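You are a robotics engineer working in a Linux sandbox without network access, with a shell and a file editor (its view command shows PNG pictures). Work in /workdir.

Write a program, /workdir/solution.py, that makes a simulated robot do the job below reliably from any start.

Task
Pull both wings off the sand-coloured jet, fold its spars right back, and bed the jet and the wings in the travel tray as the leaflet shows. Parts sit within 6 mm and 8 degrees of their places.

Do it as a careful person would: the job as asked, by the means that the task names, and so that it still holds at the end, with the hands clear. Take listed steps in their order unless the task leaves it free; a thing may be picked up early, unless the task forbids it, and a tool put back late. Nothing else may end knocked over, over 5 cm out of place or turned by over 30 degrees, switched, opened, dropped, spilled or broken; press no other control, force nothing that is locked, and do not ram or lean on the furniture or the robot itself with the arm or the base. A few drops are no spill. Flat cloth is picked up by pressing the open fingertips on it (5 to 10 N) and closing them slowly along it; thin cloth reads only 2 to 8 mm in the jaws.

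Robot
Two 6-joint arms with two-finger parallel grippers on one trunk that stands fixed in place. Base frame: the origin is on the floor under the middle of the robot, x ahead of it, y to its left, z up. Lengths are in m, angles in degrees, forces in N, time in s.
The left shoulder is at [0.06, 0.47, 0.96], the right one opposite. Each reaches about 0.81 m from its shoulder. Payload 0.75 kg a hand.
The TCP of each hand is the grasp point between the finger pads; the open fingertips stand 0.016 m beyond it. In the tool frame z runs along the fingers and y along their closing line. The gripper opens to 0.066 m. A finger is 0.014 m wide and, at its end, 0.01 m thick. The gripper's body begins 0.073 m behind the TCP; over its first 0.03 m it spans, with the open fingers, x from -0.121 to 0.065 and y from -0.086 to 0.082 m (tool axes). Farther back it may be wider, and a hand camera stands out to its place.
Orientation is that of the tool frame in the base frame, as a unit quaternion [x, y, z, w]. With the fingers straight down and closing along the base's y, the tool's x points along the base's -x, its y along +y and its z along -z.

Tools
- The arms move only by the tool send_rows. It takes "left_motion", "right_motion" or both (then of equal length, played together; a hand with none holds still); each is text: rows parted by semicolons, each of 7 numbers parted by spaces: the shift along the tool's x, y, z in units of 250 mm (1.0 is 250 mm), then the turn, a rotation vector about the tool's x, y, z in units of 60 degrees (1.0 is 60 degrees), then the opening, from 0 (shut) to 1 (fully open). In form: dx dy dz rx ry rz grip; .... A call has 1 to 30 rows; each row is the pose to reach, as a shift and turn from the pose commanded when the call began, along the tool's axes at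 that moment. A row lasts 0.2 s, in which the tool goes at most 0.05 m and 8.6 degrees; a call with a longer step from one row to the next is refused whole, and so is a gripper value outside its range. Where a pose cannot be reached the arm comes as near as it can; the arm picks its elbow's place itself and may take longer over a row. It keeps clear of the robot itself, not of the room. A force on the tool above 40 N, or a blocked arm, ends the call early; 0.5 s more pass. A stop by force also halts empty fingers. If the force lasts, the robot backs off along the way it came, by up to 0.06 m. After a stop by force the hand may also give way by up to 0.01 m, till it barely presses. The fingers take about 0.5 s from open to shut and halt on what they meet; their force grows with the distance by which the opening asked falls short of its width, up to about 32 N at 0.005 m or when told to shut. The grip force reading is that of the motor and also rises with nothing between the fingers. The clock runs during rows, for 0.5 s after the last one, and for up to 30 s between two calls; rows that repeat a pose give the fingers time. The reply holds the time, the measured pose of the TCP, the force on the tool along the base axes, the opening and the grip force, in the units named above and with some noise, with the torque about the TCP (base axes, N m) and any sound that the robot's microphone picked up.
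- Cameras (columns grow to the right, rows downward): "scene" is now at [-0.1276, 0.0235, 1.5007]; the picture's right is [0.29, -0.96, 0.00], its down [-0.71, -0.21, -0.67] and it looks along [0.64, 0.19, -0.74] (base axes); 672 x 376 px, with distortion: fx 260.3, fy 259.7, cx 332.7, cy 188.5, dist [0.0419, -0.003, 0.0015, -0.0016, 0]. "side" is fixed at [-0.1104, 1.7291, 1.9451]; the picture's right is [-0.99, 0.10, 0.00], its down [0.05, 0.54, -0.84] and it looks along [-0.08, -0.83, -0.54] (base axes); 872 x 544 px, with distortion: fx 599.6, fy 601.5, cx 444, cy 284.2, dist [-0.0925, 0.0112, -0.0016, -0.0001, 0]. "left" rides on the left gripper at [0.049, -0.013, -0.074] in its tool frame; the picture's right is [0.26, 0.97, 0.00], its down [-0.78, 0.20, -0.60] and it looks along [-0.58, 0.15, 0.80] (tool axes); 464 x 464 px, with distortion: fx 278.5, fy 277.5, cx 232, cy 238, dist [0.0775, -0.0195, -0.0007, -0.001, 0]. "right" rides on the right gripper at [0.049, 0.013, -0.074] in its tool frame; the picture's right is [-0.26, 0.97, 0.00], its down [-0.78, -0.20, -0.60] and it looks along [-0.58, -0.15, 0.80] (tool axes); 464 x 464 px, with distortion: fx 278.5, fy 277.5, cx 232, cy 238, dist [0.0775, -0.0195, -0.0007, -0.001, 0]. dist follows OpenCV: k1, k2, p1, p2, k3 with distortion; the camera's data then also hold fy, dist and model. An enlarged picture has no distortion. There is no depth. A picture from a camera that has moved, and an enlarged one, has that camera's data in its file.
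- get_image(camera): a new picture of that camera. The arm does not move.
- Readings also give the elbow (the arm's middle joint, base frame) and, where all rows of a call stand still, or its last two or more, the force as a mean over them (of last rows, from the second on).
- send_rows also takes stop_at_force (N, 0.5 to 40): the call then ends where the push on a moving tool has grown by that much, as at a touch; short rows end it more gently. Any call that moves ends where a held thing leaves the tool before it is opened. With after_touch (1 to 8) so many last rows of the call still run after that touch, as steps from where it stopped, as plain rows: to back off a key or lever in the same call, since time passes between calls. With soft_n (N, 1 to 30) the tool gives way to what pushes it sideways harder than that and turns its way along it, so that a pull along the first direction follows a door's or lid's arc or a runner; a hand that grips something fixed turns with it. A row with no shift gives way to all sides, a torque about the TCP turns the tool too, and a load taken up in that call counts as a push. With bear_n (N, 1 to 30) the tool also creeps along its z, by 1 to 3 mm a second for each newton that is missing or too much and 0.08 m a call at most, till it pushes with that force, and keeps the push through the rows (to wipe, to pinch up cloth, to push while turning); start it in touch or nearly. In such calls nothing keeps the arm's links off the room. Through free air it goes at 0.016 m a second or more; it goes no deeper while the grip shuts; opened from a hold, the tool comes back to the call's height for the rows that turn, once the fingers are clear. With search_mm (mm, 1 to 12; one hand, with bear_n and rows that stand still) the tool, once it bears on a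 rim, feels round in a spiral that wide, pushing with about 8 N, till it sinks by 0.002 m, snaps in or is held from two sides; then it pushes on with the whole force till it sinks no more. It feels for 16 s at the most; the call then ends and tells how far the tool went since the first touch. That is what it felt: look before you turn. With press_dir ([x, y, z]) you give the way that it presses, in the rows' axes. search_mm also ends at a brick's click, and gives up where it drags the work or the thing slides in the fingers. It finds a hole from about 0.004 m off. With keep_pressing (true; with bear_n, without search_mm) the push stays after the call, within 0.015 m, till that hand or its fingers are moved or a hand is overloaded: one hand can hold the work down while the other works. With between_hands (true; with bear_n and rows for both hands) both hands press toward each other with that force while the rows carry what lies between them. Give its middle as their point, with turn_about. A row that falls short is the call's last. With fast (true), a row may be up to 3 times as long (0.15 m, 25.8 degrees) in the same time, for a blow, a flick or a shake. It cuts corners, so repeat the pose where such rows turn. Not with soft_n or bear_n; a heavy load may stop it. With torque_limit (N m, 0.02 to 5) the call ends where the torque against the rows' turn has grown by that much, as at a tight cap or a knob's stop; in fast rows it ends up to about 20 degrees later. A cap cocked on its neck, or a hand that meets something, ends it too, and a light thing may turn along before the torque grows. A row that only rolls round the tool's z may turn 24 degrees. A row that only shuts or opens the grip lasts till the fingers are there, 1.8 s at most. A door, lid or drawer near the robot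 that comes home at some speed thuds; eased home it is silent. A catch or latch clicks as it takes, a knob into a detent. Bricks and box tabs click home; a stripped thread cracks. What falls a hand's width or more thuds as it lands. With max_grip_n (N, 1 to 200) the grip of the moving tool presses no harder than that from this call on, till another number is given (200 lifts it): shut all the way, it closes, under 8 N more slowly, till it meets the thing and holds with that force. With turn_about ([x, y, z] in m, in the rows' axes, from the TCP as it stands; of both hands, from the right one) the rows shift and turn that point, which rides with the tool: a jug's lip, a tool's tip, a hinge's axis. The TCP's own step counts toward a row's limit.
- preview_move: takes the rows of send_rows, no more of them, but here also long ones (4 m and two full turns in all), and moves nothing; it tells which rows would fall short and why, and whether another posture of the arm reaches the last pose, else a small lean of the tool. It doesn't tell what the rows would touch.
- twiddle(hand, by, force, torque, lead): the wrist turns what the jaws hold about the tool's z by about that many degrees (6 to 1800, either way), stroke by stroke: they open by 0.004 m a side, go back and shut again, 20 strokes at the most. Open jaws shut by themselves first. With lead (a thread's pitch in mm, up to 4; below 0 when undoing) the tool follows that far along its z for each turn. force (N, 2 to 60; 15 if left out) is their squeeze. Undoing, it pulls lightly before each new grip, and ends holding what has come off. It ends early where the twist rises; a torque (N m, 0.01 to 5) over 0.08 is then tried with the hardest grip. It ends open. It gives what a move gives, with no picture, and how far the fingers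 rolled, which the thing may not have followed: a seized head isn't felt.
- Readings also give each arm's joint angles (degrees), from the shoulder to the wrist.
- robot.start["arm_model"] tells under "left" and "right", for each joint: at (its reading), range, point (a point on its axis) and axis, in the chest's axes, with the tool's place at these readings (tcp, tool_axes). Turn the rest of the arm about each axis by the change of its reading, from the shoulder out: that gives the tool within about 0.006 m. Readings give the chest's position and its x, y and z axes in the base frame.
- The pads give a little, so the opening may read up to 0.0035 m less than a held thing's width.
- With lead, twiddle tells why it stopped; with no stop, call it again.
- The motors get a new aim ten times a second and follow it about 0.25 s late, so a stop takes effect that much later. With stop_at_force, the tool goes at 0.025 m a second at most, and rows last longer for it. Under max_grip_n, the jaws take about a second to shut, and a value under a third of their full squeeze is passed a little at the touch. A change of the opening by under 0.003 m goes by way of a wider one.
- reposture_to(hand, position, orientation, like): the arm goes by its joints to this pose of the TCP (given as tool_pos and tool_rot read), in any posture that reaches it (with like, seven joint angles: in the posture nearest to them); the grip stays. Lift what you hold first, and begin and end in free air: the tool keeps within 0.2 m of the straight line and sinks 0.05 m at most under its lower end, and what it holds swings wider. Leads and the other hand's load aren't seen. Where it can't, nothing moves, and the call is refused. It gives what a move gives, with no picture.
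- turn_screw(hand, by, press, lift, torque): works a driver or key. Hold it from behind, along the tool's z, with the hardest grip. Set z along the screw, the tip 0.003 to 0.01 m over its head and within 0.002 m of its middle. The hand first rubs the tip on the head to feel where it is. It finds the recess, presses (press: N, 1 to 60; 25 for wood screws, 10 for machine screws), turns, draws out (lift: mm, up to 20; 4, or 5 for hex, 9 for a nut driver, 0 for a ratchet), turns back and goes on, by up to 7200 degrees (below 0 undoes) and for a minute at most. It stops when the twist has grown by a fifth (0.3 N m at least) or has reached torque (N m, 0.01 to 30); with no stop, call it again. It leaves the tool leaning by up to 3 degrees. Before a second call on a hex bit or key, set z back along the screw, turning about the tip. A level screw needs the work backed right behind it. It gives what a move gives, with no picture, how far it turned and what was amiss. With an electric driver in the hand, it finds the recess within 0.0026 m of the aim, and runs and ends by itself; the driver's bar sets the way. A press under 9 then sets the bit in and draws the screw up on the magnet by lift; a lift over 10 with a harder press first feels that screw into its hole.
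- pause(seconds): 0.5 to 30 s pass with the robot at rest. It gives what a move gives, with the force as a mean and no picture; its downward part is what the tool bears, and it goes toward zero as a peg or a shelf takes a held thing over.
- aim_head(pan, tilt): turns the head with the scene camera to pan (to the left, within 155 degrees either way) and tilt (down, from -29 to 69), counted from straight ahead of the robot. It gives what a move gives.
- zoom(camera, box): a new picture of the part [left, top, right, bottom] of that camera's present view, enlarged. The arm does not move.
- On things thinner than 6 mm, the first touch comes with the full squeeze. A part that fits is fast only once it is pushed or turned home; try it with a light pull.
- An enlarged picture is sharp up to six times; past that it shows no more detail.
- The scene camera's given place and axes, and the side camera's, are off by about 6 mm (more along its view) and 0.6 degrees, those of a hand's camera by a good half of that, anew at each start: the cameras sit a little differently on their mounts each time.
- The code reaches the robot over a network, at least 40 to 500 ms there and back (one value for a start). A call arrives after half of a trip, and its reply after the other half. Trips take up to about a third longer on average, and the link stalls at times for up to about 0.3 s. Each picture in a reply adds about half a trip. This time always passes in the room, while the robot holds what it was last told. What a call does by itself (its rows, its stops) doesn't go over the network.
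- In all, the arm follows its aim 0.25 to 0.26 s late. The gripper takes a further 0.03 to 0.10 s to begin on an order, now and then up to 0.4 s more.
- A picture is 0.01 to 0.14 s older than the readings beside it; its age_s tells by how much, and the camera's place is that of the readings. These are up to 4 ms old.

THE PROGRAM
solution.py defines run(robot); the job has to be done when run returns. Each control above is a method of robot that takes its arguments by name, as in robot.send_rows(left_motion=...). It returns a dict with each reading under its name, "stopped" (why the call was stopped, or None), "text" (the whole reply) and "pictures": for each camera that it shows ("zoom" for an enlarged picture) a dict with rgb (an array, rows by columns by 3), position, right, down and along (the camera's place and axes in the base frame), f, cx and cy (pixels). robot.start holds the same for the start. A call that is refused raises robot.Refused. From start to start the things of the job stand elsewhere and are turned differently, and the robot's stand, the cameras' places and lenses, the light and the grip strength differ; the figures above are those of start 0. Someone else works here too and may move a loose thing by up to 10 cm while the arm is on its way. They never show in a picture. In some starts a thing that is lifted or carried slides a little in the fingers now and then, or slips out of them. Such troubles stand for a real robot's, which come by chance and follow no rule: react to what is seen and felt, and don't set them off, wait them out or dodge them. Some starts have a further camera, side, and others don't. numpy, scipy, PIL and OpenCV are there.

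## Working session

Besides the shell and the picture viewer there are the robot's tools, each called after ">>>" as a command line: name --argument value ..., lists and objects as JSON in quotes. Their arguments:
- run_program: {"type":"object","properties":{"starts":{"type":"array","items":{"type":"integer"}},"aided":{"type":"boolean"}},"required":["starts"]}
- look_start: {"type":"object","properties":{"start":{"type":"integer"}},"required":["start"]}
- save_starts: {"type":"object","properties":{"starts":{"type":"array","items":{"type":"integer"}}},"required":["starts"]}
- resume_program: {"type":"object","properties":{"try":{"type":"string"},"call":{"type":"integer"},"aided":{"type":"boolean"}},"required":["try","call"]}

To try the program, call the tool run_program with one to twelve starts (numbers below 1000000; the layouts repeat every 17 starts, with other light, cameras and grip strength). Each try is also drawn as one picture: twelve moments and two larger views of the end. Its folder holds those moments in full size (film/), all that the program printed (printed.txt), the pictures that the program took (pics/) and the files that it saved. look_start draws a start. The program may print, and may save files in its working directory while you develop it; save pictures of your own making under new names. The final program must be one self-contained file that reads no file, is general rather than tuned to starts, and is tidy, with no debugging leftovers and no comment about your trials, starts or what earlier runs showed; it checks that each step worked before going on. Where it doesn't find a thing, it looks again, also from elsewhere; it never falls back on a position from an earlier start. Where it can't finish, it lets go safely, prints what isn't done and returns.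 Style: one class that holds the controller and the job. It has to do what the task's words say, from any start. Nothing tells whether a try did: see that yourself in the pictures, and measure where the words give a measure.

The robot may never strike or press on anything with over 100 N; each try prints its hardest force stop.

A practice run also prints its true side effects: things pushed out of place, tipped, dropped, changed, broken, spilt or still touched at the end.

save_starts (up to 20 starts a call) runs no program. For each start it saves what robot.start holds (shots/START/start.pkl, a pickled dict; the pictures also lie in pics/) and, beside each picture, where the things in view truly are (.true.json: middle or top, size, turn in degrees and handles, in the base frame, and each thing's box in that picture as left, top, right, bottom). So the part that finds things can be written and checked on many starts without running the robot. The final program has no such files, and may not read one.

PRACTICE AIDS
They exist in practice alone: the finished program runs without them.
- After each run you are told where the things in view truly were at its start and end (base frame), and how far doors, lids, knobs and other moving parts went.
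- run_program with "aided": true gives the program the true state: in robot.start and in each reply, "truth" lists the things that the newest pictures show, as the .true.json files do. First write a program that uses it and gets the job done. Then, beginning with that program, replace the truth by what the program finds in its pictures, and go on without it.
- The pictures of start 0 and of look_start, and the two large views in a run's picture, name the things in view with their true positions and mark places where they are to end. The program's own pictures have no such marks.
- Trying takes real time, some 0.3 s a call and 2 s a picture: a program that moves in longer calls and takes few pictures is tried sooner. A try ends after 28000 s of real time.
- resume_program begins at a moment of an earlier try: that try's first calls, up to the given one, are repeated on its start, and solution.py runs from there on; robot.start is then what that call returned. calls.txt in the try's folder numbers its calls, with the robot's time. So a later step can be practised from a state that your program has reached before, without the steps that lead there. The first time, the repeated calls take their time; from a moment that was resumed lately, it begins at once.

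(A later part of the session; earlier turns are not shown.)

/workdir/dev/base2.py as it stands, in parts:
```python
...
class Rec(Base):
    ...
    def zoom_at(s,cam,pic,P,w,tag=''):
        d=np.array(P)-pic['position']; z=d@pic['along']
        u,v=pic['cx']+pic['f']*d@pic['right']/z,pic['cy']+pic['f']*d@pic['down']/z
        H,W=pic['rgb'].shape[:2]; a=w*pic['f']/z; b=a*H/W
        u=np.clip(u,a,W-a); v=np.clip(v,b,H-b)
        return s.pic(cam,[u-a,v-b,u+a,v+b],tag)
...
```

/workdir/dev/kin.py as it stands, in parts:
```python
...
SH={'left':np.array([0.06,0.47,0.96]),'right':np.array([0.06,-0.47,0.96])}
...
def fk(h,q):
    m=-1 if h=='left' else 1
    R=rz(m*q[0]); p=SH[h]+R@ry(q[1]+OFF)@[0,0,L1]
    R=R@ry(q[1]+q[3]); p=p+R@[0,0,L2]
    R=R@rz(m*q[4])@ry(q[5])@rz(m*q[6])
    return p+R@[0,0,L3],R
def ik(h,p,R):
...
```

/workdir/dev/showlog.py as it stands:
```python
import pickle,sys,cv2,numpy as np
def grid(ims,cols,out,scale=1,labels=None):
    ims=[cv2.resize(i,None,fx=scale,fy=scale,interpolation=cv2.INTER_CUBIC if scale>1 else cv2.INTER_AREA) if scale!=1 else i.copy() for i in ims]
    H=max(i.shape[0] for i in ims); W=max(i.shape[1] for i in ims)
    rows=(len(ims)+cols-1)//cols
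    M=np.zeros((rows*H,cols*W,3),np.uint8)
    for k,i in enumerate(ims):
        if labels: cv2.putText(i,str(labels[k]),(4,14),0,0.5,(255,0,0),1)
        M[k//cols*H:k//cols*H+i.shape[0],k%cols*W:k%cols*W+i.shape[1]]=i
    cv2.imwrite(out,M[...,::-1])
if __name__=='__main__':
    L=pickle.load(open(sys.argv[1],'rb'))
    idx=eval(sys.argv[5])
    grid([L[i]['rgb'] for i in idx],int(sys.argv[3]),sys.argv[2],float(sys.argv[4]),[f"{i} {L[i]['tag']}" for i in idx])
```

View /workdir/v/a.png

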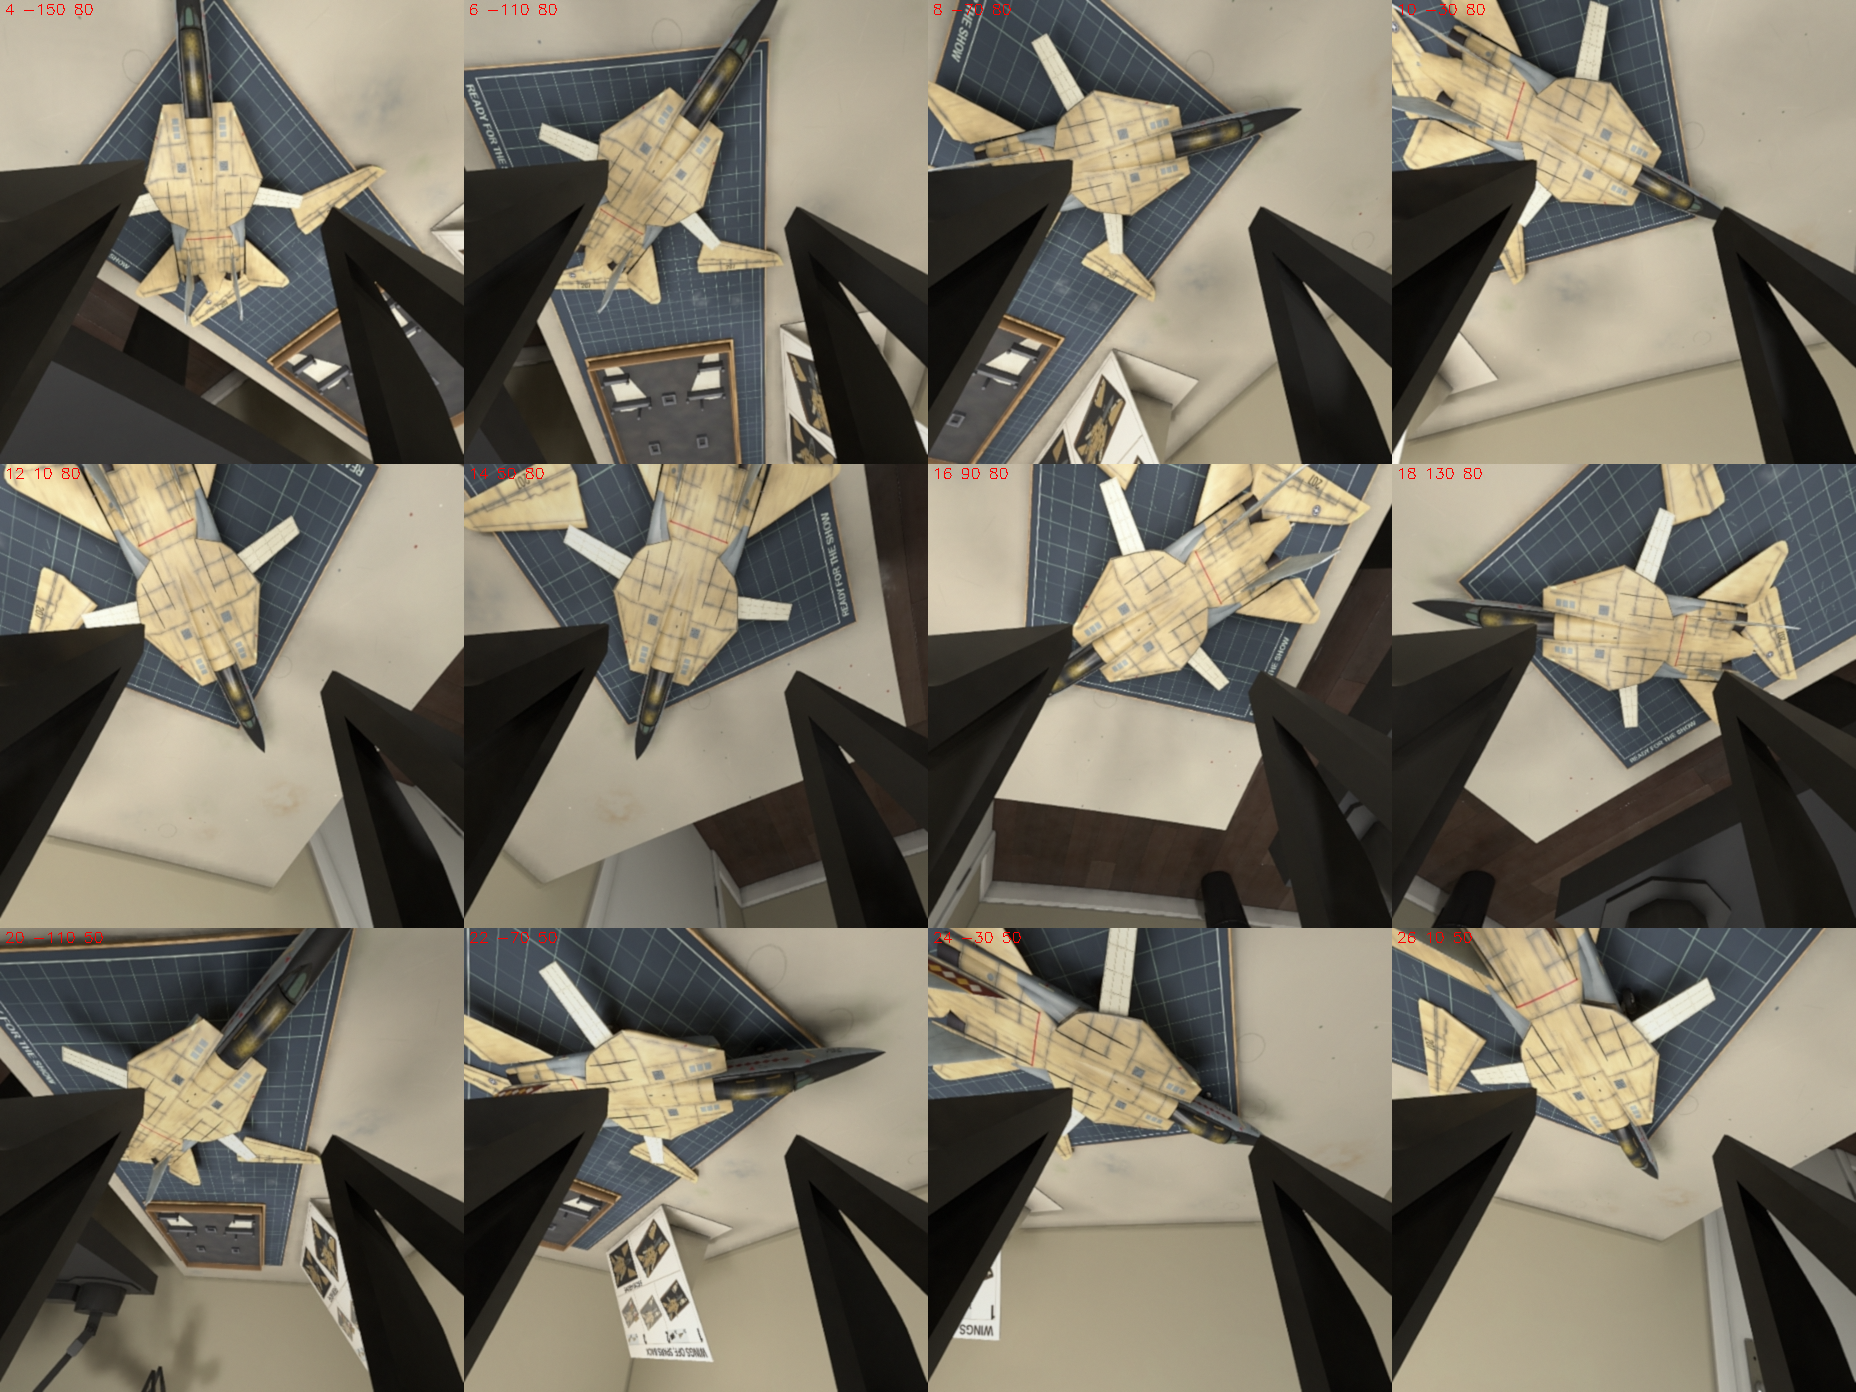

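View /workdir/v/b.png

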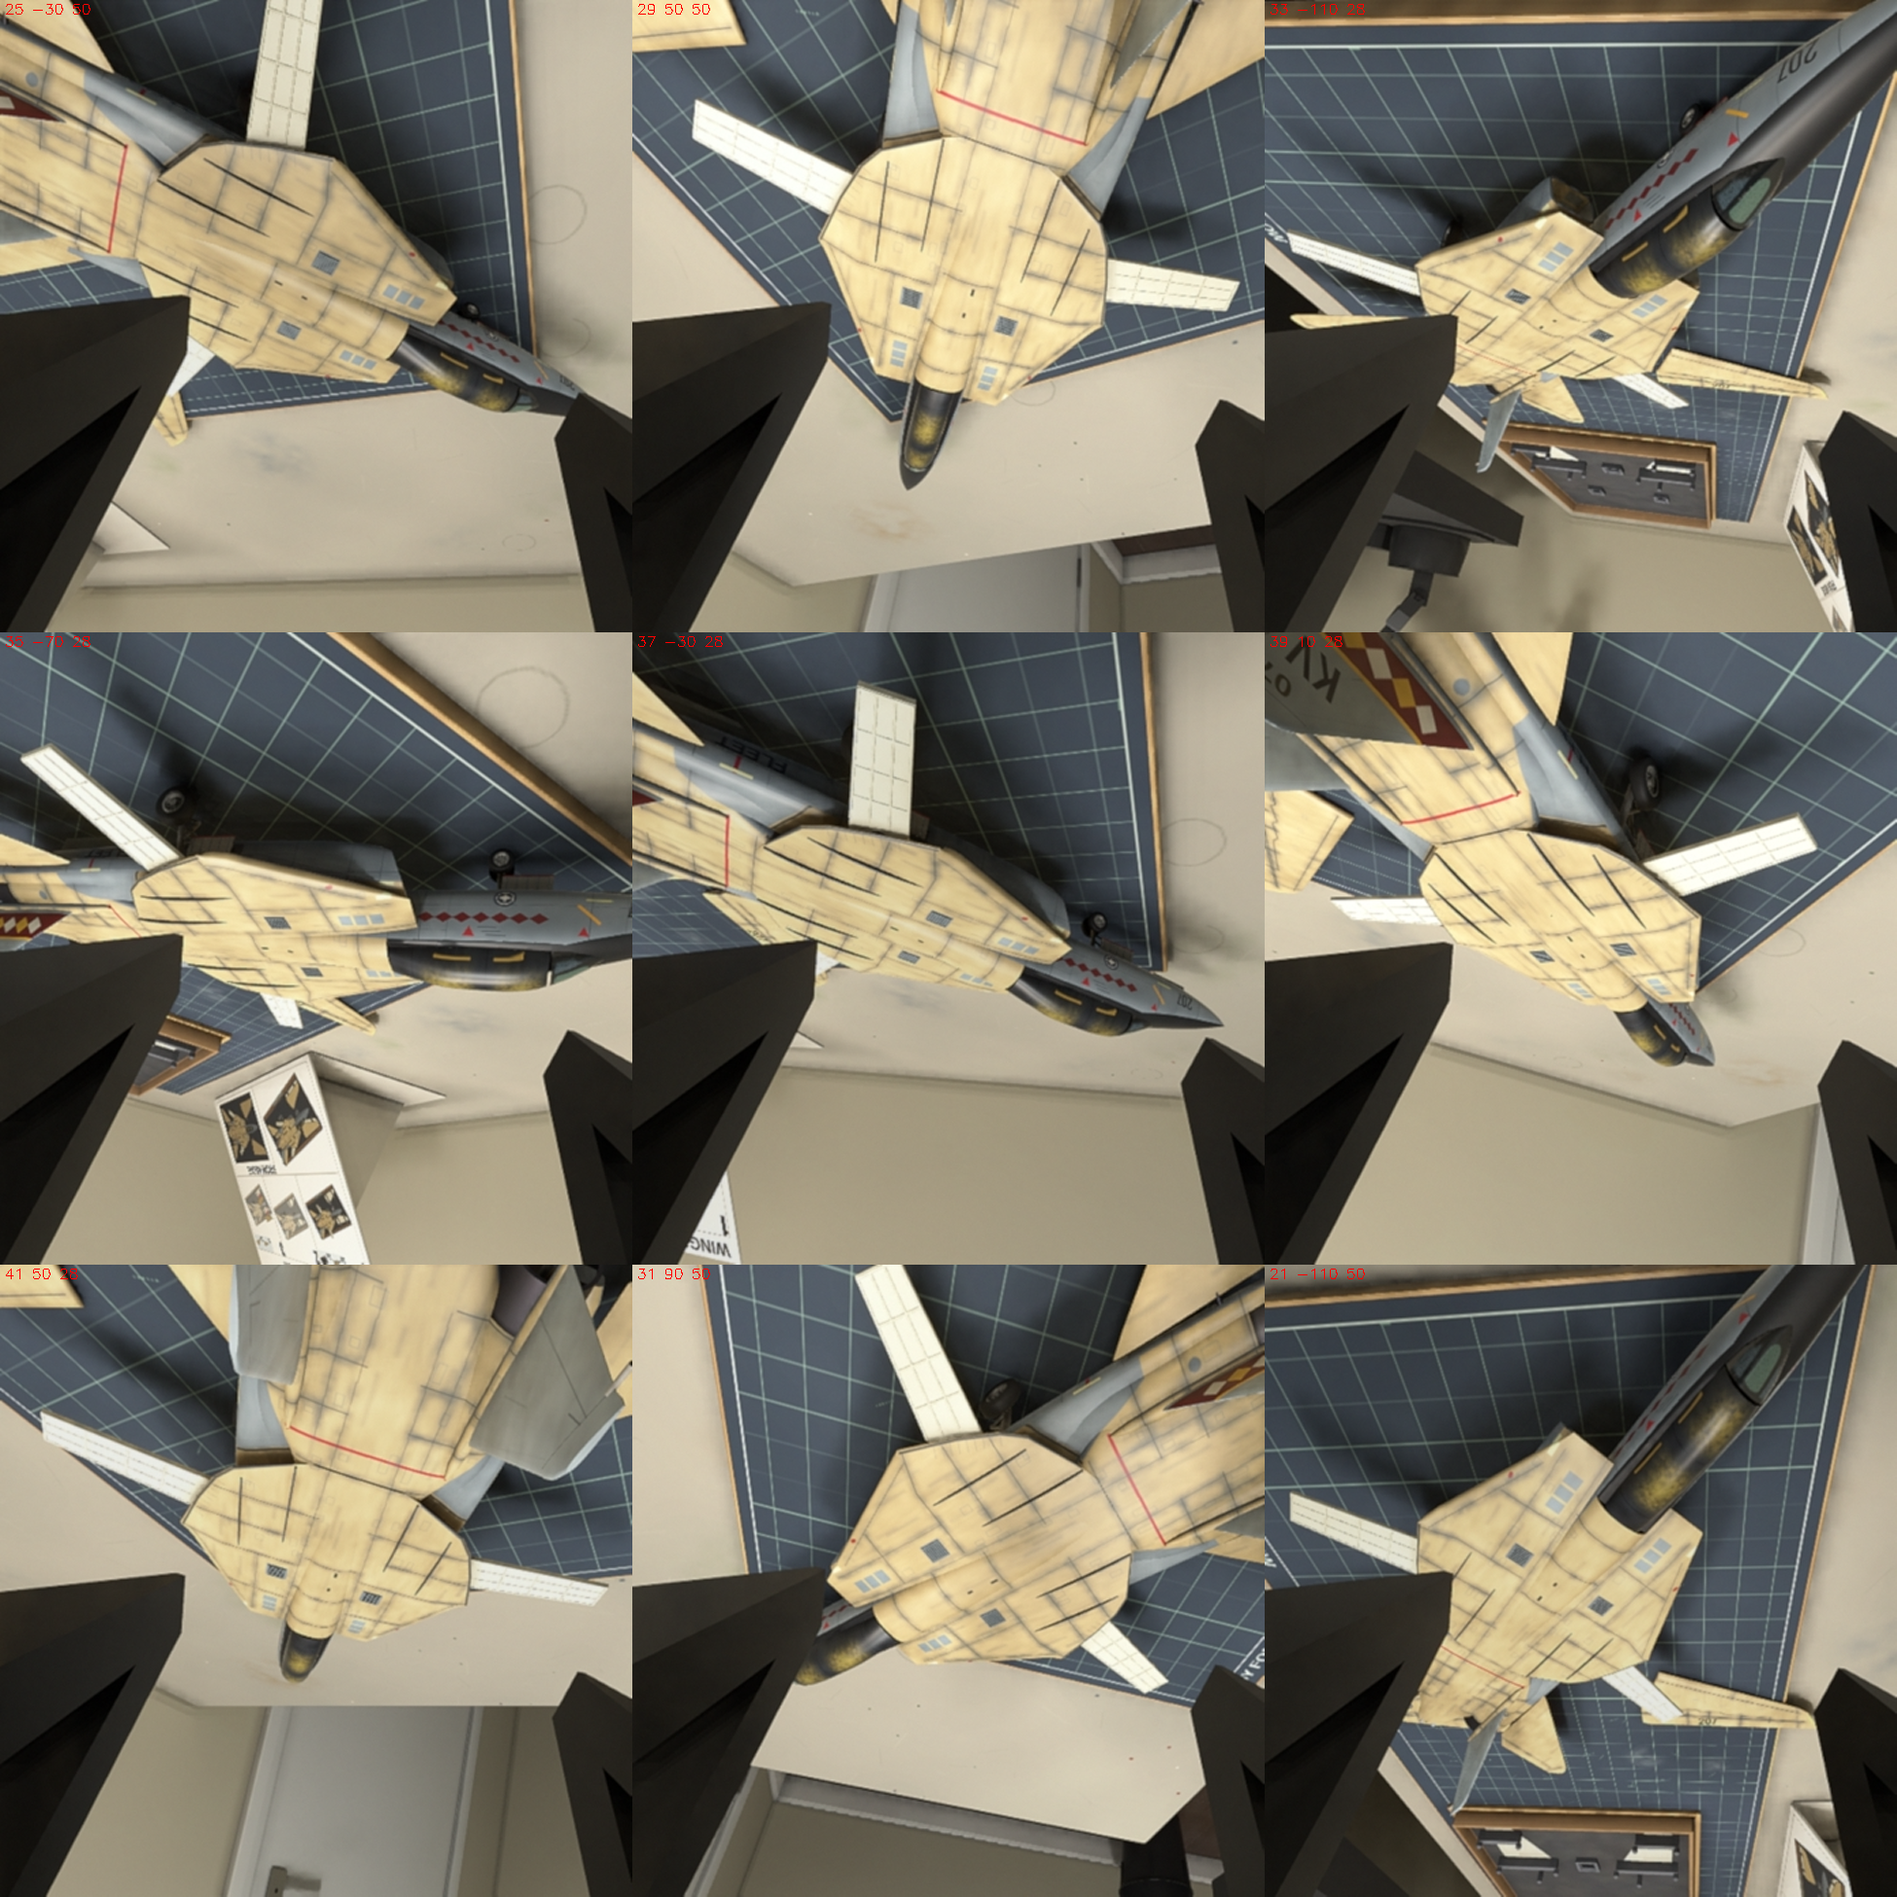

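```bash
cd /workdir; cat > dev/vis.py <<'E'
import numpy as np, cv2, pickle
from scipy.spatial.transform import Rotation as Rot
np.set_printoptions(precision=4, suppress=True, linewidth=200)
class Cam:
    def __init__(s,p):
        s.rgb=p['rgb']; s.p=np.array(p['position'],float)
        R=np.array([p['right'],p['down'],p['along']],float).T
        u,_,vt=np.linalg.svd(R); s.R=u@vt
        s.f=np.array([p['f'],p.get('fy',p['f'])]); s.c=np.array([p['cx'],p['cy']]); s.dist=np.array(p.get('dist',[0]*5),float)
    def proj(s,P):
        d=(np.asarray(P,float)-s.p)@s.R
        z=np.maximum(d[...,2],1e-3); x=d[...,0]/z; y=d[...,1]/z
        k1,k2,p1,p2,k3=s.dist; r2=np.minimum(x*x+y*y,2.2); k=1+k1*r2+k2*r2*r2
        return np.stack([x*k+2*p1*x*y+p2*(r2+2*x*x),y*k+p1*(r2+2*y*y)+2*p2*x*y],-1)*s.f+s.c
    def ray(s,uv):
        uv=np.asarray(uv,float); K=np.array([[s.f[0],0,s.c[0]],[0,s.f[1],s.c[1]],[0,0,1]])
        xy=cv2.undistortPoints(uv.reshape(-1,1,2),K,s.dist).reshape(uv.shape)
        d=np.concatenate([xy,np.ones(xy.shape[:-1]+(1,))],-1)@s.R.T
        return d/np.linalg.norm(d,axis=-1,keepdims=True)
    def hit(s,uv,z):
        d=s.ray(uv); return s.p+d*((z-s.p[2])/d[...,2])[...,None]
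    def ortho(s,O,ex,ey,xr,yr,res):
        xs=np.arange(xr[0],xr[1],res); ys=np.arange(yr[0],yr[1],res)
        P=np.array(O)+xs[None,:,None]*np.array(ex)+ys[:,None,None]*np.array(ey)
        uv=s.proj(P).astype(np.float32)
        return cv2.remap(s.rgb,uv[...,0],uv[...,1],cv2.INTER_CUBIC)
def axes(im,xr,yr,res,step=0.02):
    im=np.ascontiguousarray(im)
    for x in np.arange(np.ceil(xr[0]/step)*step,xr[1],step):
        u=int(round((x-xr[0])/res)); cv2.line(im,(u,0),(u,8),(255,0,0)); cv2.putText(im,'%d'%round(x*1e3),(u-10,20),0,0.35,(255,0,0))
    for y in np.arange(np.ceil(yr[0]/step)*step,yr[1],step):
        u=int(round((y-yr[0])/res)); cv2.line(im,(0,u),(8,u),(255,0,0)); cv2.putText(im,'%d'%round(y*1e3),(10,u+4),0,0.35,(255,0,0))
    return im
def save(f,im): cv2.imwrite('/workdir/v/'+f,np.ascontiguousarray(im[...,::-1]) if im.ndim==3 else im)
E
cat > dev/t1.py <<'E'
from vis import *
L=pickle.load(open('/workdir/runs/005_start4/log.pkl','rb'))
B=np.array([0.455,-0.05,0.75])
# board frame: X = base -y (towards tray), Y(image down) = base -x
c=Cam(L[1]); c2=Cam(L[2]); c3=Cam(L[3])
a=c2.ortho(B,[0,-1,0],[-1,0,0],(-0.45,0.0),(-0.19,0.19),0.0005)
b=c3.ortho(B,[0,-1,0],[-1,0,0],(0.0,0.45),(-0.19,0.19),0.0005)
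save('a.png',axes(np.hstack([a,b]),(-0.45,0.45),(-0.19,0.19),0.0005))
E
cd dev; python3 t1.py
```

```text
(no output)
```

View /workdir/v/a.png

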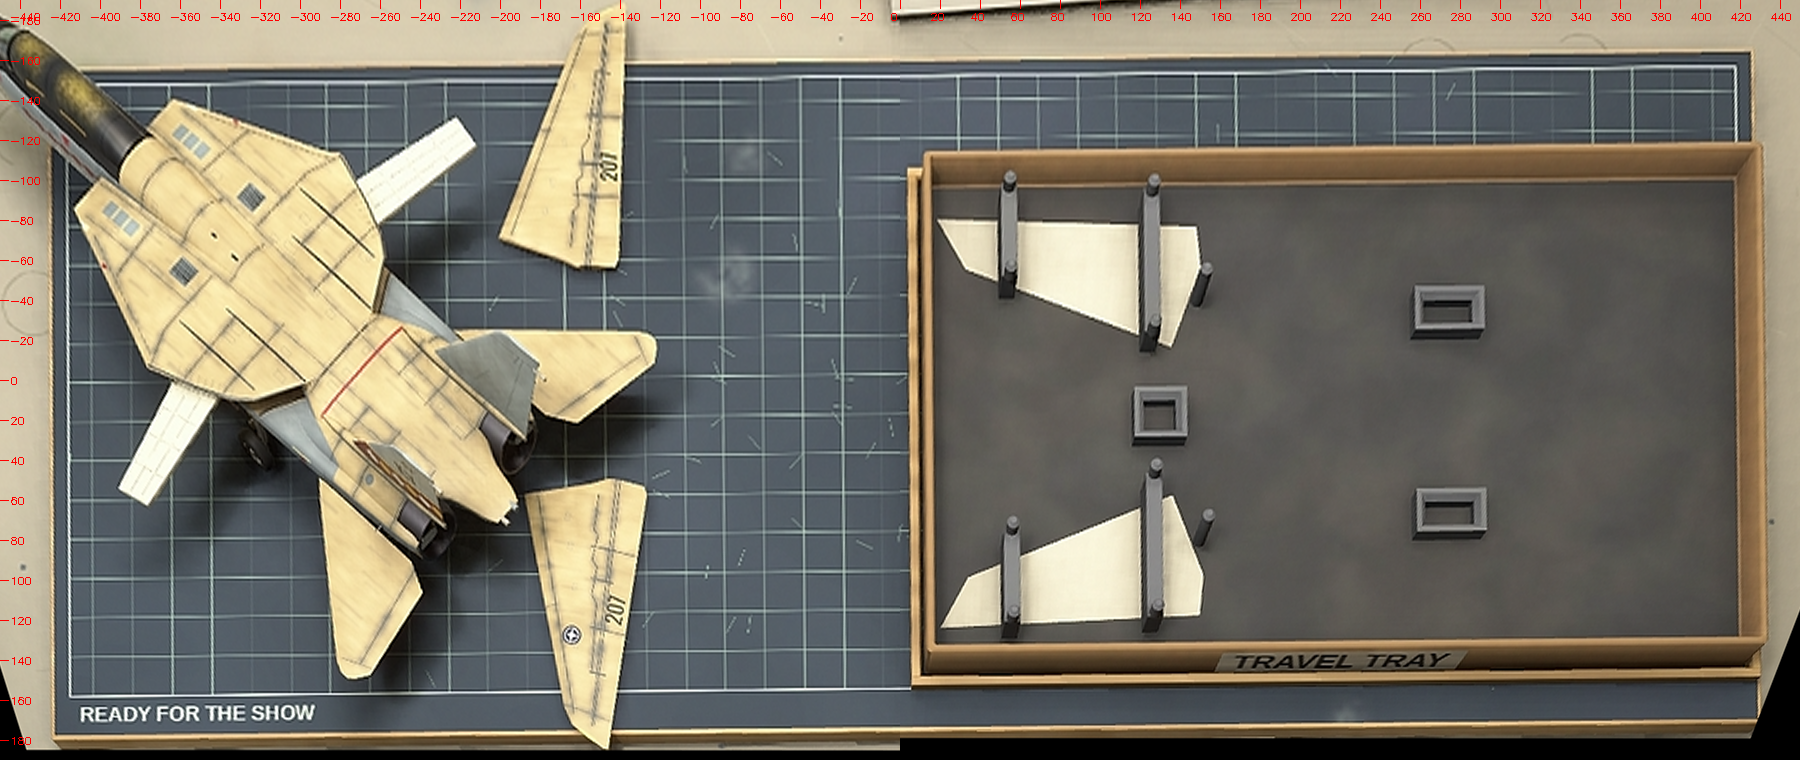

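```bash
cd /workdir/dev; cat > t2.py <<'E'
from vis import *
from scipy.optimize import least_squares
from scipy.ndimage import gaussian_filter1d as gf
L=pickle.load(open('/workdir/runs/005_start4/log.pkl','rb'))
B=np.array([0.455,-0.05,0.75])
cams=[Cam(L[2]),Cam(L[3])]
p0,R0=cams[0].p.copy(),cams[0].R.copy()
def setp(x):
    for c in cams: c.p=p0+x[:3]; c.R=Rot.from_rotvec(x[3:6]).as_matrix()@R0
def prof(c,A,Bp,n,ts,res=0.0001):
    a=np.linspace(0,1,60)[:,None,None]
    P=B+np.array(A)*(1-a)+np.array(Bp)*a+ts[None,:,None]*np.array(n)
    uv=c.proj(P).astype(np.float32)
    return np.median(cv2.remap(c.rgb.astype(np.float32),uv[...,0],uv[...,1],cv2.INTER_CUBIC),0)
segs=[(0,[0.17,0.24,0],[0.17,0.3,0],[1,0,0]),(0,[0.17,0.02,0],[0.17,0.1,0],[1,0,0]),(1,[0.17,-0.38,0],[0.17,-0.42,0],[1,0,0]),(1,[0.17,-0.1,0],[0.17,-0.18,0],[1,0,0]),
(0,[-0.17,0.33,-.01],[-0.17,0.4,-.01],[-1,0,0]),(0,[-0.17,0.02,-.01],[-0.17,0.1,-.01],[-1,0,0]),(1,[-0.17,-0.33,-.01],[-0.17,-0.4,-.01],[-1,0,0]),
(0,[-0.15,0.43,0],[-0.1,0.43,0],[0,1,0]),(0,[0.02,0.43,0],[0.07,0.43,0],[0,1,0]),(1,[0.135,-0.43,0],[0.155,-0.43,0],[0,-1,0]),(1,[-0.155,-0.43,0],[-0.165,-0.43,0],[0,-1,0])]
x=np.zeros(6)
for it in range(4):
    obs=[]; W=0.016 if it==0 else 0.004
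    ts=np.arange(-W,W,0.0001)
    for k,A,Bp,n in segs:
        pr=prof(cams[k],A,Bp,n,ts); f=(pr[:,0]-pr[:,2])/pr.sum(1)
        g=gf(pr[:,2],4,order=1)
        # outer edge: last strong rise of blue channel
        pk=[i for i in range(1,len(g)-1) if g[i]>=g[i-1] and g[i]>g[i+1] and g[i]>0.45*g.max()]
        i=pk[-1]; M=B+(np.array(A)+Bp)/2
        obs.append((k,cams[k].proj(M+ts[i]*np.array(n)),M,np.array(n)))
    def res(x):
        setp(x); return np.r_[[(cams[k].hit(uv,M[2])-M)@n/0.0003 for k,uv,M,n in obs],x[:3]/0.006,x[3:]/0.01]
    r=least_squares(res,x); x=r.x; setp(x); print(x,r.fun[:len(segs)].round(1))
a=cams[0].ortho(B,[0,-1,0],[-1,0,0],(-0.45,0.0),(-0.19,0.19),0.0005)
b=cams[1].ortho(B,[0,-1,0],[-1,0,0],(0.0,0.45),(-0.19,0.19),0.0005)
save('a.png',axes(np.hstack([a,b]),(-0.45,0.45),(-0.19,0.19),0.0005))
def peaks(c,A,Bp,n,lo,hi):
    ts=np.arange(lo,hi,0.0001); pr=prof(c,A,Bp,n,ts); g=gf(pr[:,1],4)-gf(pr[:,1],25)
    pk=[i for i in range(1,len(g)-1) if g[i]>=g[i-1] and g[i]>g[i+1] and g[i]>3]
    print([(round(float(ts[i]*1e3),1),int(g[i])) for i in pk])
    f=gf((pr[:,0]-pr[:,2])/pr.sum(1),3); z=np.where(np.diff(np.sign(f))!=0)[0]; print(' blue edge',(ts[z]*1e3).round(1))
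peaks(cams[0],[0,0.02,0],[0,0.1,0],[1,0,0],-0.175,0.175)
peaks(cams[0],[-0.15,0,0],[-0.1,0,0],[0,1,0],0,0.435)
peaks(cams[1],[0.13,0,0],[0.155,0,0],[0,1,0],-0.435,0)
np.save('scenefix.npy',x)
E
python3 t2.py
```

```text
[-0.0238 -0.0042 -0.0055  0.0085 -0.0262 -0.003 ] [-0.7 -1.4 -2.6 -1.3  0.3 -1.9 -4.5 -3.6  5.8  5.8 -3.5]
[-0.0246 -0.0057 -0.0058  0.0096 -0.027  -0.0024] [-0.8 -1.2 -2.5 -1.3  0.3 -2.  -4.2 -3.7  5.9  5.7 -3.5]
[-0.0246 -0.0057 -0.0058  0.0096 -0.027  -0.0024] [-0.7 -1.3 -2.3 -1.3  0.3 -2.  -4.1 -3.6  5.8  5.6 -3.4]
[-0.0246 -0.0057 -0.0057  0.0096 -0.027  -0.0024] [-0.6 -1.3 -2.4 -1.4  0.3 -2.  -4.3 -3.7  5.9  5.8 -3.6]
[(-173.0, 4), (-155.4, 92), (-135.2, 37), (-114.8, 32), (-95.0, 36), (-74.6, 32), (-54.4, 35), (-34.1, 36), (-14.0, 30), (6.5, 33), (26.7, 34), (47.3, 29), (67.4, 32), (88.1, 28), (108.2, 31), (128.8, 31), (149.1, 23), (161.5, 71), (170.8, 55)]
 blue edge [-174.3  168.1]
[(8.9, 5), (28.2, 56), (48.4, 46), (68.5, 29), (88.6, 35), (107.9, 24), (128.1, 17), (139.6, 34), (146.6, 10), (158.5, 7), (166.8, 3), (173.4, 8), (175.4, 17), (176.4, 15), (188.5, 7), (208.7, 14), (228.1, 31), (248.1, 15), (256.0, 38), (265.1, 3), (285.8, 35), (288.6, 8), (308.1, 13), (328.3, 5), (348.4, 63), (368.7, 55), (388.9, 17), (409.1, 25), (420.9, 93), (429.7, 48)]
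 blue edge [138.1 177.4 242.5 245.2 247.2 248.5 250.1 251.6 252.9 287.2 427.9]
[(-432.5, 43), (-423.9, 96), (-412.1, 22), (-391.9, 15), (-371.8, 50), (-351.6, 58), (-331.4, 5), (-311.2, 13), (-291.9, 43), (-271.7, 37), (-251.5, 35), (-231.3, 43), (-211.9, 14), (-191.7, 6), (-171.5, 61), (-151.2, 54), (-131.0, 15), (-110.7, 25), (-91.3, 36), (-71.1, 30), (-50.8, 49), (-30.5, 59), (-11.1, 5)]
 blue edge [-430.5]/workdir/dev/t2.py:23: RuntimeWarning: invalid value encountered in divide
  pr=prof(cams[k],A,Bp,n,ts); f=(pr[:,0]-pr[:,2])/pr.sum(1)
```

```bash
cd /workdir/dev; cat > loc.py <<'E'
from vis import *
from kin import *
from scipy.ndimage import gaussian_filter1d as gf
def seg_samples(segs,step):
    P=[];T=[]
    for a,b in segs:
        a=np.array(a,float);b=np.array(b,float);l=np.linalg.norm(b-a);n=max(1,int(round(l/step)))
        t=(np.arange(n)+0.5)/n; P.append(a+t[:,None]*(b-a)); T.append(np.tile((b-a)/l,(n,1)))
    return np.vstack(P),np.vstack(T)
XS=np.arange(-150,151,20)*1e-3; YS=np.arange(-410,411,20)*1e-3
GRID=[([x,-.41,0],[x,.41,0]) for x in XS]+[([-.15,y,0],[.15,y,0]) for y in YS]+[([.162,-.41,0],[.162,.41,0]),([-.15,.422,0],[.15,.422,0]),([-.15,-.422,0],[.15,-.422,0])]
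GP,GT=seg_samples(GRID,0.01)
keep=~((GP[:,1]<0)&(GP[:,0]<0.115)); GP,GT=GP[keep],GT[keep]
def blue(rgb):
    f=cv2.GaussianBlur(rgb.astype(np.float32),(0,0),1.5)
    return (f[...,2]-f[...,0])/(f.sum(2)+30)
def segments(c):
    g=cv2.cvtColor(c.rgb,cv2.COLOR_RGB2GRAY)
    S=cv2.createLineSegmentDetector().detect(g)[0].reshape(-1,2,2).astype(float)
    l=np.linalg.norm(S[:,0]-S[:,1],axis=1); S=S[l>12]; l=l[l>12]
    return S,l
def fit_rot(c):
    S,l=segments(c); b=blue(c.rgb)
    m=S.mean(1).astype(int); ok=b[np.clip(m[:,1],0,463),np.clip(m[:,0],0,463)]>0.03
    S,l=S[ok],l[ok]
    r=c.ray(S); n=np.cross(r[:,0],r[:,1]); n/=np.linalg.norm(n,axis=1,keepdims=True)
    g=np.radians(np.arange(-9,9.1,1.0)); W=np.stack(np.meshgrid(g,g,g),-1).reshape(-1,3)
    Rs=Rot.from_rotvec(W).as_matrix()
    e=np.abs(Rs[:,:2]@n.T).min(1)
    sc=(np.exp(-0.5*(e/0.015)**2)*l).sum(1)
    R=Rs[sc.argmax()]
    for it in range(8):
        m=n@R.T; k=np.abs(m[:,:2]).argmin(1); ax=np.eye(3)[k]; e=(m*ax).sum(1); J=np.cross(m,ax); w=l*np.exp(-0.5*(e/0.01)**2)
        d=-np.linalg.solve((J*w[:,None]).T@J+np.eye(3)*1e-1,(J*w[:,None]).T@e); R=Rot.from_rotvec(d).as_matrix()@R
    return R
def ridge_map(c,sig=1.0):
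    g=c.rgb[...,1].astype(np.float32)
    a=cv2.GaussianBlur(g,(0,0),sig); bg=cv2.morphologyEx(a,cv2.MORPH_OPEN,np.ones((9,9)))
    b=cv2.erode(blue(cv2.morphologyEx(c.rgb,cv2.MORPH_OPEN,np.ones((7,7)))),np.ones((5,5)))>0.03
    return np.minimum((a-bg)/(bg+15),0.6)*b,b
def samp(im,uv):
    sh=uv.shape[:-1]; uv=uv.reshape(-1,2).astype(np.float32); n=len(uv); W=1000; pad=(-n)%W
    uv=np.vstack([uv,np.zeros((pad,2),np.float32)]).reshape(-1,W,2)
    o=cv2.remap(im,uv[...,0],uv[...,1],cv2.INTER_LINEAR); return o.reshape((-1,)+im.shape[2:])[:n].reshape(sh+im.shape[2:])
def grid_obs(c,B,rm,R):
    uv=c.proj(GP+B); t=c.proj(GP+B+GT*1e-3)-uv; t/=np.linalg.norm(t,axis=1,keepdims=True)+1e-9; n=np.c_[-t[:,1],t[:,0]]
    H,W=rm.shape; ok=(uv[:,0]>4)&(uv[:,0]<W-5)&(uv[:,1]>4)&(uv[:,1]<H-5)&((GP+B-c.p)@c.R[:,2]>0.03)
    sp=np.abs(((c.proj(GP+B+np.cross(GT,[0,0,1])*0.02)-uv)*n).sum(1)); ok&=sp>9
    s=np.arange(-R,R+.01,0.25)
    pr=sum(samp(rm,uv[:,None]+n[:,None]*s[None,:,None]+t[:,None]*k) for k in(-2,0,2))/3
    pr=gf(pr,2,axis=1); i=pr.argmax(1); v=pr.max(1); ok&=(i>0)&(i<len(s)-1)&(v>0.08)
    return np.where(ok)[0],(uv+n*s[i][:,None])[ok],n[ok]
def refine(c,B,rm,piv,Rs=(4,3,2,2)):
    for R in Rs:
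        idx,q,n=grid_obs(c,B,rm,R); P=GP[idx]+B
        for it in range(3):
            uv=c.proj(P); e=((uv-q)*n).sum(1)
            J=np.stack([((c.proj(P-(np.eye(3)[k] if k<3 else np.cross(np.eye(3)[k-3],P-piv))*1e-5)-uv)*n).sum(1)/1e-5 for k in range(6)],1)
            w=1/(1+(e/(R/5))**2); d=-np.linalg.solve((J*w[:,None]).T@J+np.eye(6),(J*w[:,None]).T@e)
            Q=Rot.from_rotvec(d[3:]).as_matrix(); c.p=piv+Q@(c.p-piv)+d[:3]; c.R=Q@c.R; piv=piv+d[:3]
    return idx,e,n,piv
def localise(c,B,tcp):
    R=fit_rot(c); c.p=tcp+R@(c.p-tcp); c.R=R@c.R
    rm,bm=ridge_map(c); rb=cv2.GaussianBlur(rm,(0,0),1.0)
    uv=c.proj(GP+B); ok=(uv>0).all(1)&(uv<464).all(1)&((GP+B-c.p)@c.R[:,2]>0.03); P=(GP+B)[ok]
    g=np.arange(-0.024,0.0241,0.002); D=np.stack(np.meshgrid(g,g,g[3:-3]),-1).reshape(-1,3)
    P=P[::max(1,len(P)//400)]
    sc=samp(rb,c.proj(P[None]-D[:,None])).mean(1)
    ys,xs=np.nonzero(bm[::5,::5]); rays=c.ray(np.c_[xs,ys]*5.0)
    top=np.argsort(-sc)[:200]; out=[]
    for k in top:
        o=c.p+D[k]; H=o+rays*((B[2]-o[2])/rays[:,2])[:,None]-B
        out.append(((np.abs(H[:,0])>0.168)|(np.abs(H[:,1])>0.428)).mean())
    k=top[np.argmax(np.log(sc[top])-5*np.array(out)-0.5*(np.linalg.norm(D[top],axis=1)/0.03)**2)]
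    c.p=c.p+D[k]
    return refine(c,B,rm,tcp+D[k])
def draw(c,segs,B,col=(255,0,0),im=None,S=1):
    im=c.rgb.copy() if im is None else im
    for a,b in segs:
        P=np.array(a)+np.linspace(0,1,20)[:,None]*(np.array(b)-a)+B; P=P[(P-c.p)@c.R[:,2]>0.03]
        if len(P)>1: cv2.polylines(im,[np.round(((c.proj(P)+.5)*S-.5)*16).astype(np.int32)],False,col,1,cv2.LINE_AA,4)
    return im
E
cat > t3.py <<'E'
from loc import *
from showlog import grid
L=pickle.load(open('/workdir/runs/005_start4/log.pkl','rb'))
B=np.array([0.455,-0.05,0.75]); ims=[]; out={}
for i,p in enumerate(L):
    if p['cam']=='scene' or p['zoom']: continue
    c=Cam(p); h=p['cam']; tcp=np.array(p['read'][h+'_tool_pos']); R0=c.R.copy(); Rt=Rot.from_quat(p['read'][h+'_tool_rot']).as_matrix()
    idx,e,n,piv=localise(c,B,tcp); w=np.degrees(Rot.from_matrix(c.R@R0.T).as_rotvec())
    print(i,h,p['tag'],len(idx),'%.2f'%np.median(np.abs(e)),'dt',((piv-tcp)*1e3).round(1),'w',w.round(1),'tool',(Rt.T@(piv-tcp)*1e3).round(1),(Rt.T@w).round(1))
    out[i]=(c.p,c.R); ims.append(draw(c,GRID[-3:]+GRID[:1],B))
pickle.dump(out,open('poses005.pkl','wb'))
grid(ims,8,'/workdir/v/a.png',0.5)
E
python3 t3.py
```

```text
4 left -150 80 349 0.24 dt [ 2.9 -1.5  0.2] w [ 0.  -0.7 -0.1] tool [1.7 2.8 0.2] [-0.3  0.6  0.1]
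6 left -110 80 459 0.25 dt [ 2.1 -1.7 -0.2] w [-0.  -0.7 -0.1] tool [-0.9  2.6 -0. ] [-0.6  0.2 -0.1]
8 left -70 80 381 0.24 dt [ 0.  -3.4  0.5] w [ 0.1 -1.   0.1] tool [-3.1 -1.1 -1.1] [-0.9 -0.2 -0.3]
10 left -30 80 142 0.24 dt [-0.3 -4.4  0.2] w [-0.  -1.1  0.4] tool [-1.9 -3.9 -0.6] [-0.5 -1.  -0.5]
12 left 10 80 203 0.24 dt [-2.2 -6.8 -0.3] w [ 0.3 -1.7  0.6] tool [ 3.2 -6.4  1. ] [ 0.1 -1.7 -0.6]
14 left 50 80 211 0.24 dt [ 0.6 -5.3  0.2] w [ 0.2 -1.4  0.7] tool [ 3.6 -3.9  0.6] [ 1.1 -1.1 -0.5]
16 left 90 80 207 0.24 dt [ 2.4 -2.7  0.8] w [-0.  -1.3  0.5] tool [ 2.9 -2.4 -0.3] [ 1.4  0.  -0.2]
18 left 130 80 379 0.24 dt [ 4.2 -1.7  0.6] w [ 0.1 -0.9  0.3] tool [ 4.1 -2.1  0.2] [ 0.8  0.6 -0.1]
20 left -110 50 290 0.24 dt [1.1 0.2 0.5] w [ 0.2 -0.9  0.7] tool [ 0.4  0.9 -0.6] [-0.9  0.4 -0.4]
22 left -70 50 176 0.23 dt [-2.   1.   0.5] w [-0.1 -1.2  0.7] tool [ 1.4 -1.6 -1. ] [-1.2 -0.5 -0.4]
24 left -30 50 76 0.23 dt [-3.4 -2.5 -0.2] w [-0.1 -1.7  0.5] tool [ 1.7 -3.9 -0.2] [-0.8 -1.5 -0.2]
26 left 10 50 118 0.23 dt [-2.9 -4.4 -2.2] w [-0.4 -1.4  0. ] tool [ 4.1 -3.8  1. ] [ 0.6 -1.3 -0.2]
28 left 50 50 156 0.23 dt [-0.6 -4.2 -2. ] w [-0.3 -1.3 -0.2] tool [ 4.  -2.3  0.8] [ 1.2 -0.6 -0.2]
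30 left 90 50 147 0.24 dt [ 3.9 -2.4 -1.4] w [-0.4 -1.2 -0.2] tool [ 2.7 -3.9  0.5] [ 1.2  0.4 -0.2]
32 left -110 28 216 0.24 dt [0.5 1.4 0.4] w [ 0.2 -0.7  1.1] tool [ 0.9 -0.  -1.3] [-1.2  0.5 -0.4]
34 left -70 28 139 0.24 dt [-2.9  2.9 -0.6] w [ 0.4 -0.4  1.1] tool [ 3.2 -1.7 -2. ] [-1.1  0.2 -0.5]
36 left -30 28 76 0.24 dt [-3.1  2.4 -1.1] w [ 0.6 -0.9  1.2] tool [ 3.7  0.6 -1.7] [-1.5 -0.5 -0.3]
38 left 10 28 100 0.24 dt [-4.2 -2.7 -4.2] w [-0.5 -0.3 -0.6] tool [ 6.2 -1.8  0.2] [ 0.8 -0.2  0.2]
40 left 50 28 117 0.23 dt [-0.4 -2.6 -3.8] w [-0.5 -0.7 -0.7] tool [ 4.2 -1.4  1.5] [ 1.1 -0.1 -0. ]
42 right -90 80 55 0.03 dt [-3.3  0.8  8.1] w [ 6.1  3.1 -4.1] tool [ 2.4 -3.3 -7.8] [2.2 6.1 4.6]
44 right -30 80 208 0.24 dt [-3.5 -0.7  5.7] w [ 6.2  2.6 -3.7] tool [ 3.9 -2.3 -5. ] [-4.8  5.3  2.8]
46 right 20 80 196 0.24 dt [-4.7 -0.1  4. ] w [ 5.9  2.4 -3.4] tool [ 5.2  1.5 -2.9] [-7.   0.2  2. ]
48 right 60 80 333 0.06 dt [-4.4  0.4  0.9] w [ 5.9  2.4 -3.2] tool [ 2.   4.  -0.5] [-5.6 -3.9  2. ]
50 right 100 80 400 0.23 dt [-4.1  0.4 -0.8] w [ 6.2  2.8 -3.1] tool [-1.2  3.9  0.6] [-2.3 -6.6  2.5]
52 right 140 80 294 0.21 dt [-4.6  0.4 -0.5] w [ 6.3  3.  -3.2] tool [-3.8  2.7 -0.2] [ 2.2 -6.4  3.7]
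54 right 180 80 231 0.23 dt [-4.8  1.5  2.8] w [ 6.   3.2 -3.7] tool [-4.2 -1.4 -3.7] [ 5.2 -3.2  4.7]
56 right -30 50 34 0.03 dt [-10.5  -9.   -4. ] w [ 5.   4.9 -4. ] tool [  5.6 -13.    2.4] [-0.6  6.8  4.4]
58 right 20 50 76 0.20 dt [-7.4 -2.   1.6] w [ 4.4  2.5 -5.7] tool [ 6.8  0.6 -3.8] [-3.   0.9  7. ]
60 right 60 50 123 0.24 dt [ 4.6 -2.2  6.3] w [ 5.9  0.9 -5.6] tool [-2.3 -5.  -5.9] [-1.8 -4.7  6.4]
62 right 100 50 208 0.09 dt [ 6.4  1.5 10.8] w [ 6.3  0.3 -5.1] tool [ -3.8  -6.6 -10.2] [ 2.4 -6.3  4.6]
64 right 140 50 271 0.24 dt [ 2.   2.  11.2] w [ 7.   0.9 -3.2] tool [ -3.3  -3.  -10.7] [ 5.6 -5.2  1.5]
```

```bash
cd /workdir/dev; cat > t4.py <<'E'
from loc import *
from scipy.optimize import least_squares
L=pickle.load(open('/workdir/runs/005_start4/log.pkl','rb')); Q=pickle.load(open('poses005.pkl','rb'))
for h in('left','right'):
    D=[]
    for i,(p,R) in Q.items():
        if L[i]['cam']!=h or i in(56,): continue
        c=Cam(L[i]); tp=np.array(L[i]['read'][h+'_tool_pos']); Rt=Rot.from_quat(L[i]['read'][h+'_tool_rot']).as_matrix()
        D.append((ik(h,tp,Rt),Rt.T@(c.p-tp),Rt.T@c.R,p,R))
    for mode in range(3):
        def res(x):
            o=[]
            for q,cp,cR,p,R in D:
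                dq=np.insert(x[:6],2,0.0)
                if mode>=2:
                    t0,R0=fk(h,q); w=t0-R0[:,2]*0.2; r=np.hypot(*(w-SH[h])[:2]); dq[1]+=x[15]*(r-0.45); dq[3]+=x[16]*(np.sin(np.radians(q[1]+q[3]))-1)
                t,Rt=fk(h,q+dq); 
                if mode>=1: t=t+x[12:15]
                pp=t+Rt@(cp+x[6:9]); RR=Rt@Rot.from_rotvec(np.radians(x[9:12])).as_matrix()@cR
                o+=[*((pp-p)*1e3),*np.degrees(Rot.from_matrix(RR@R.T).as_rotvec())*4]
            return np.r_[o,x[:6]/10,x[6:9]/0.01,x[9:12],x[12:15]/0.03,x[15:]/20]
        r=least_squares(res,np.zeros(17),x_scale=[1]*6+[.001]*3+[1]*3+[.001]*3+[1,1]); e=r.fun[:6*len(D)].reshape(-1,6)
        print(h,mode,r.x[:6].round(2),(r.x[6:9]*1e3).round(1),r.x[9:12].round(2),(r.x[12:15]*1e3).round(1),r.x[15:].round(1),'rms',np.sqrt((e**2).mean(0)).round(2))
E
python3 t4.py
```

```text
left 0 [ 0.32 -0.45  0.89 -0.3  -1.5   0.67] [ 1.9 -1.6 -0.6] [-0.07 -0.32  0.1 ] [0. 0. 0.] [0. 0.] rms [1.2  1.66 1.38 1.1  1.13 0.68]
left 1 [-0.03 -0.47  0.95 -0.32 -1.53  0.38] [ 1.9 -0.8 -0.4] [-0.01 -0.32  0.12] [-1.  -2.9  0.4] [0. 0.] rms [1.05 1.82 1.36 1.01 0.89 0.59]
left 2 [-0.03 -0.45  0.95 -0.32 -1.54  0.38] [ 1.9 -0.8 -0.4] [-0.01 -0.33  0.12] [-1.1 -2.8  0.5] [-0.2  0.1] rms [1.05 1.81 1.35 1.01 0.91 0.59]
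right 0 [-2.32 -1.76  1.95  6.69 -1.6  -0.18] [ 0.  -1.6  2.1] [ 0.4  -0.11 -0.05] [0. 0. 0.] [0. 0.] rms [1.93 1.92 1.49 0.95 0.75 0.79]
right 1 [-2.27 -0.25 -0.56  6.65 -0.69 -0.06] [ 0.1 -2.2  0. ] [ 0.39 -0.08  0.04] [-7.2 -4.7 -2.6] [0. 0.] rms [1.06 1.17 0.83 0.84 0.69 0.61]
right 2 [-2.25 -0.28 -0.28  6.66 -0.85 -0.07] [ 0.2 -2.2 -0.7] [ 0.39 -0.08  0.04] [-6.9 -4.5 -2.7] [-1.  2.] rms [1.05 1.14 0.81 0.87 0.69 0.59]
```

```bash
cd /workdir/dev; cat > data5.py <<'E'
from loc import *
L=pickle.load(open('/workdir/runs/005_start4/log.pkl','rb')); Q=pickle.load(open('/workdir/dev/poses005.pkl','rb'))
B=np.array([0.455,-0.05,0.75])
def cam(i):
    c=Cam(L[i]); j=i-1 if L[i]['zoom'] else i
    c0=Cam(L[j]); p,R=Q[j]; D=R@c0.R.T
    c.p=p+D@(c.p-c0.p); c.R=D@c.R; return c
E
python3 -c "
from data5 import *
from showlog import grid
grid([L[i]['rgb'] for i in (51,59,63,65)],2,'/workdir/v/a.png',1.5,[51,59,63,65])
"
```

```text
(no output)
```

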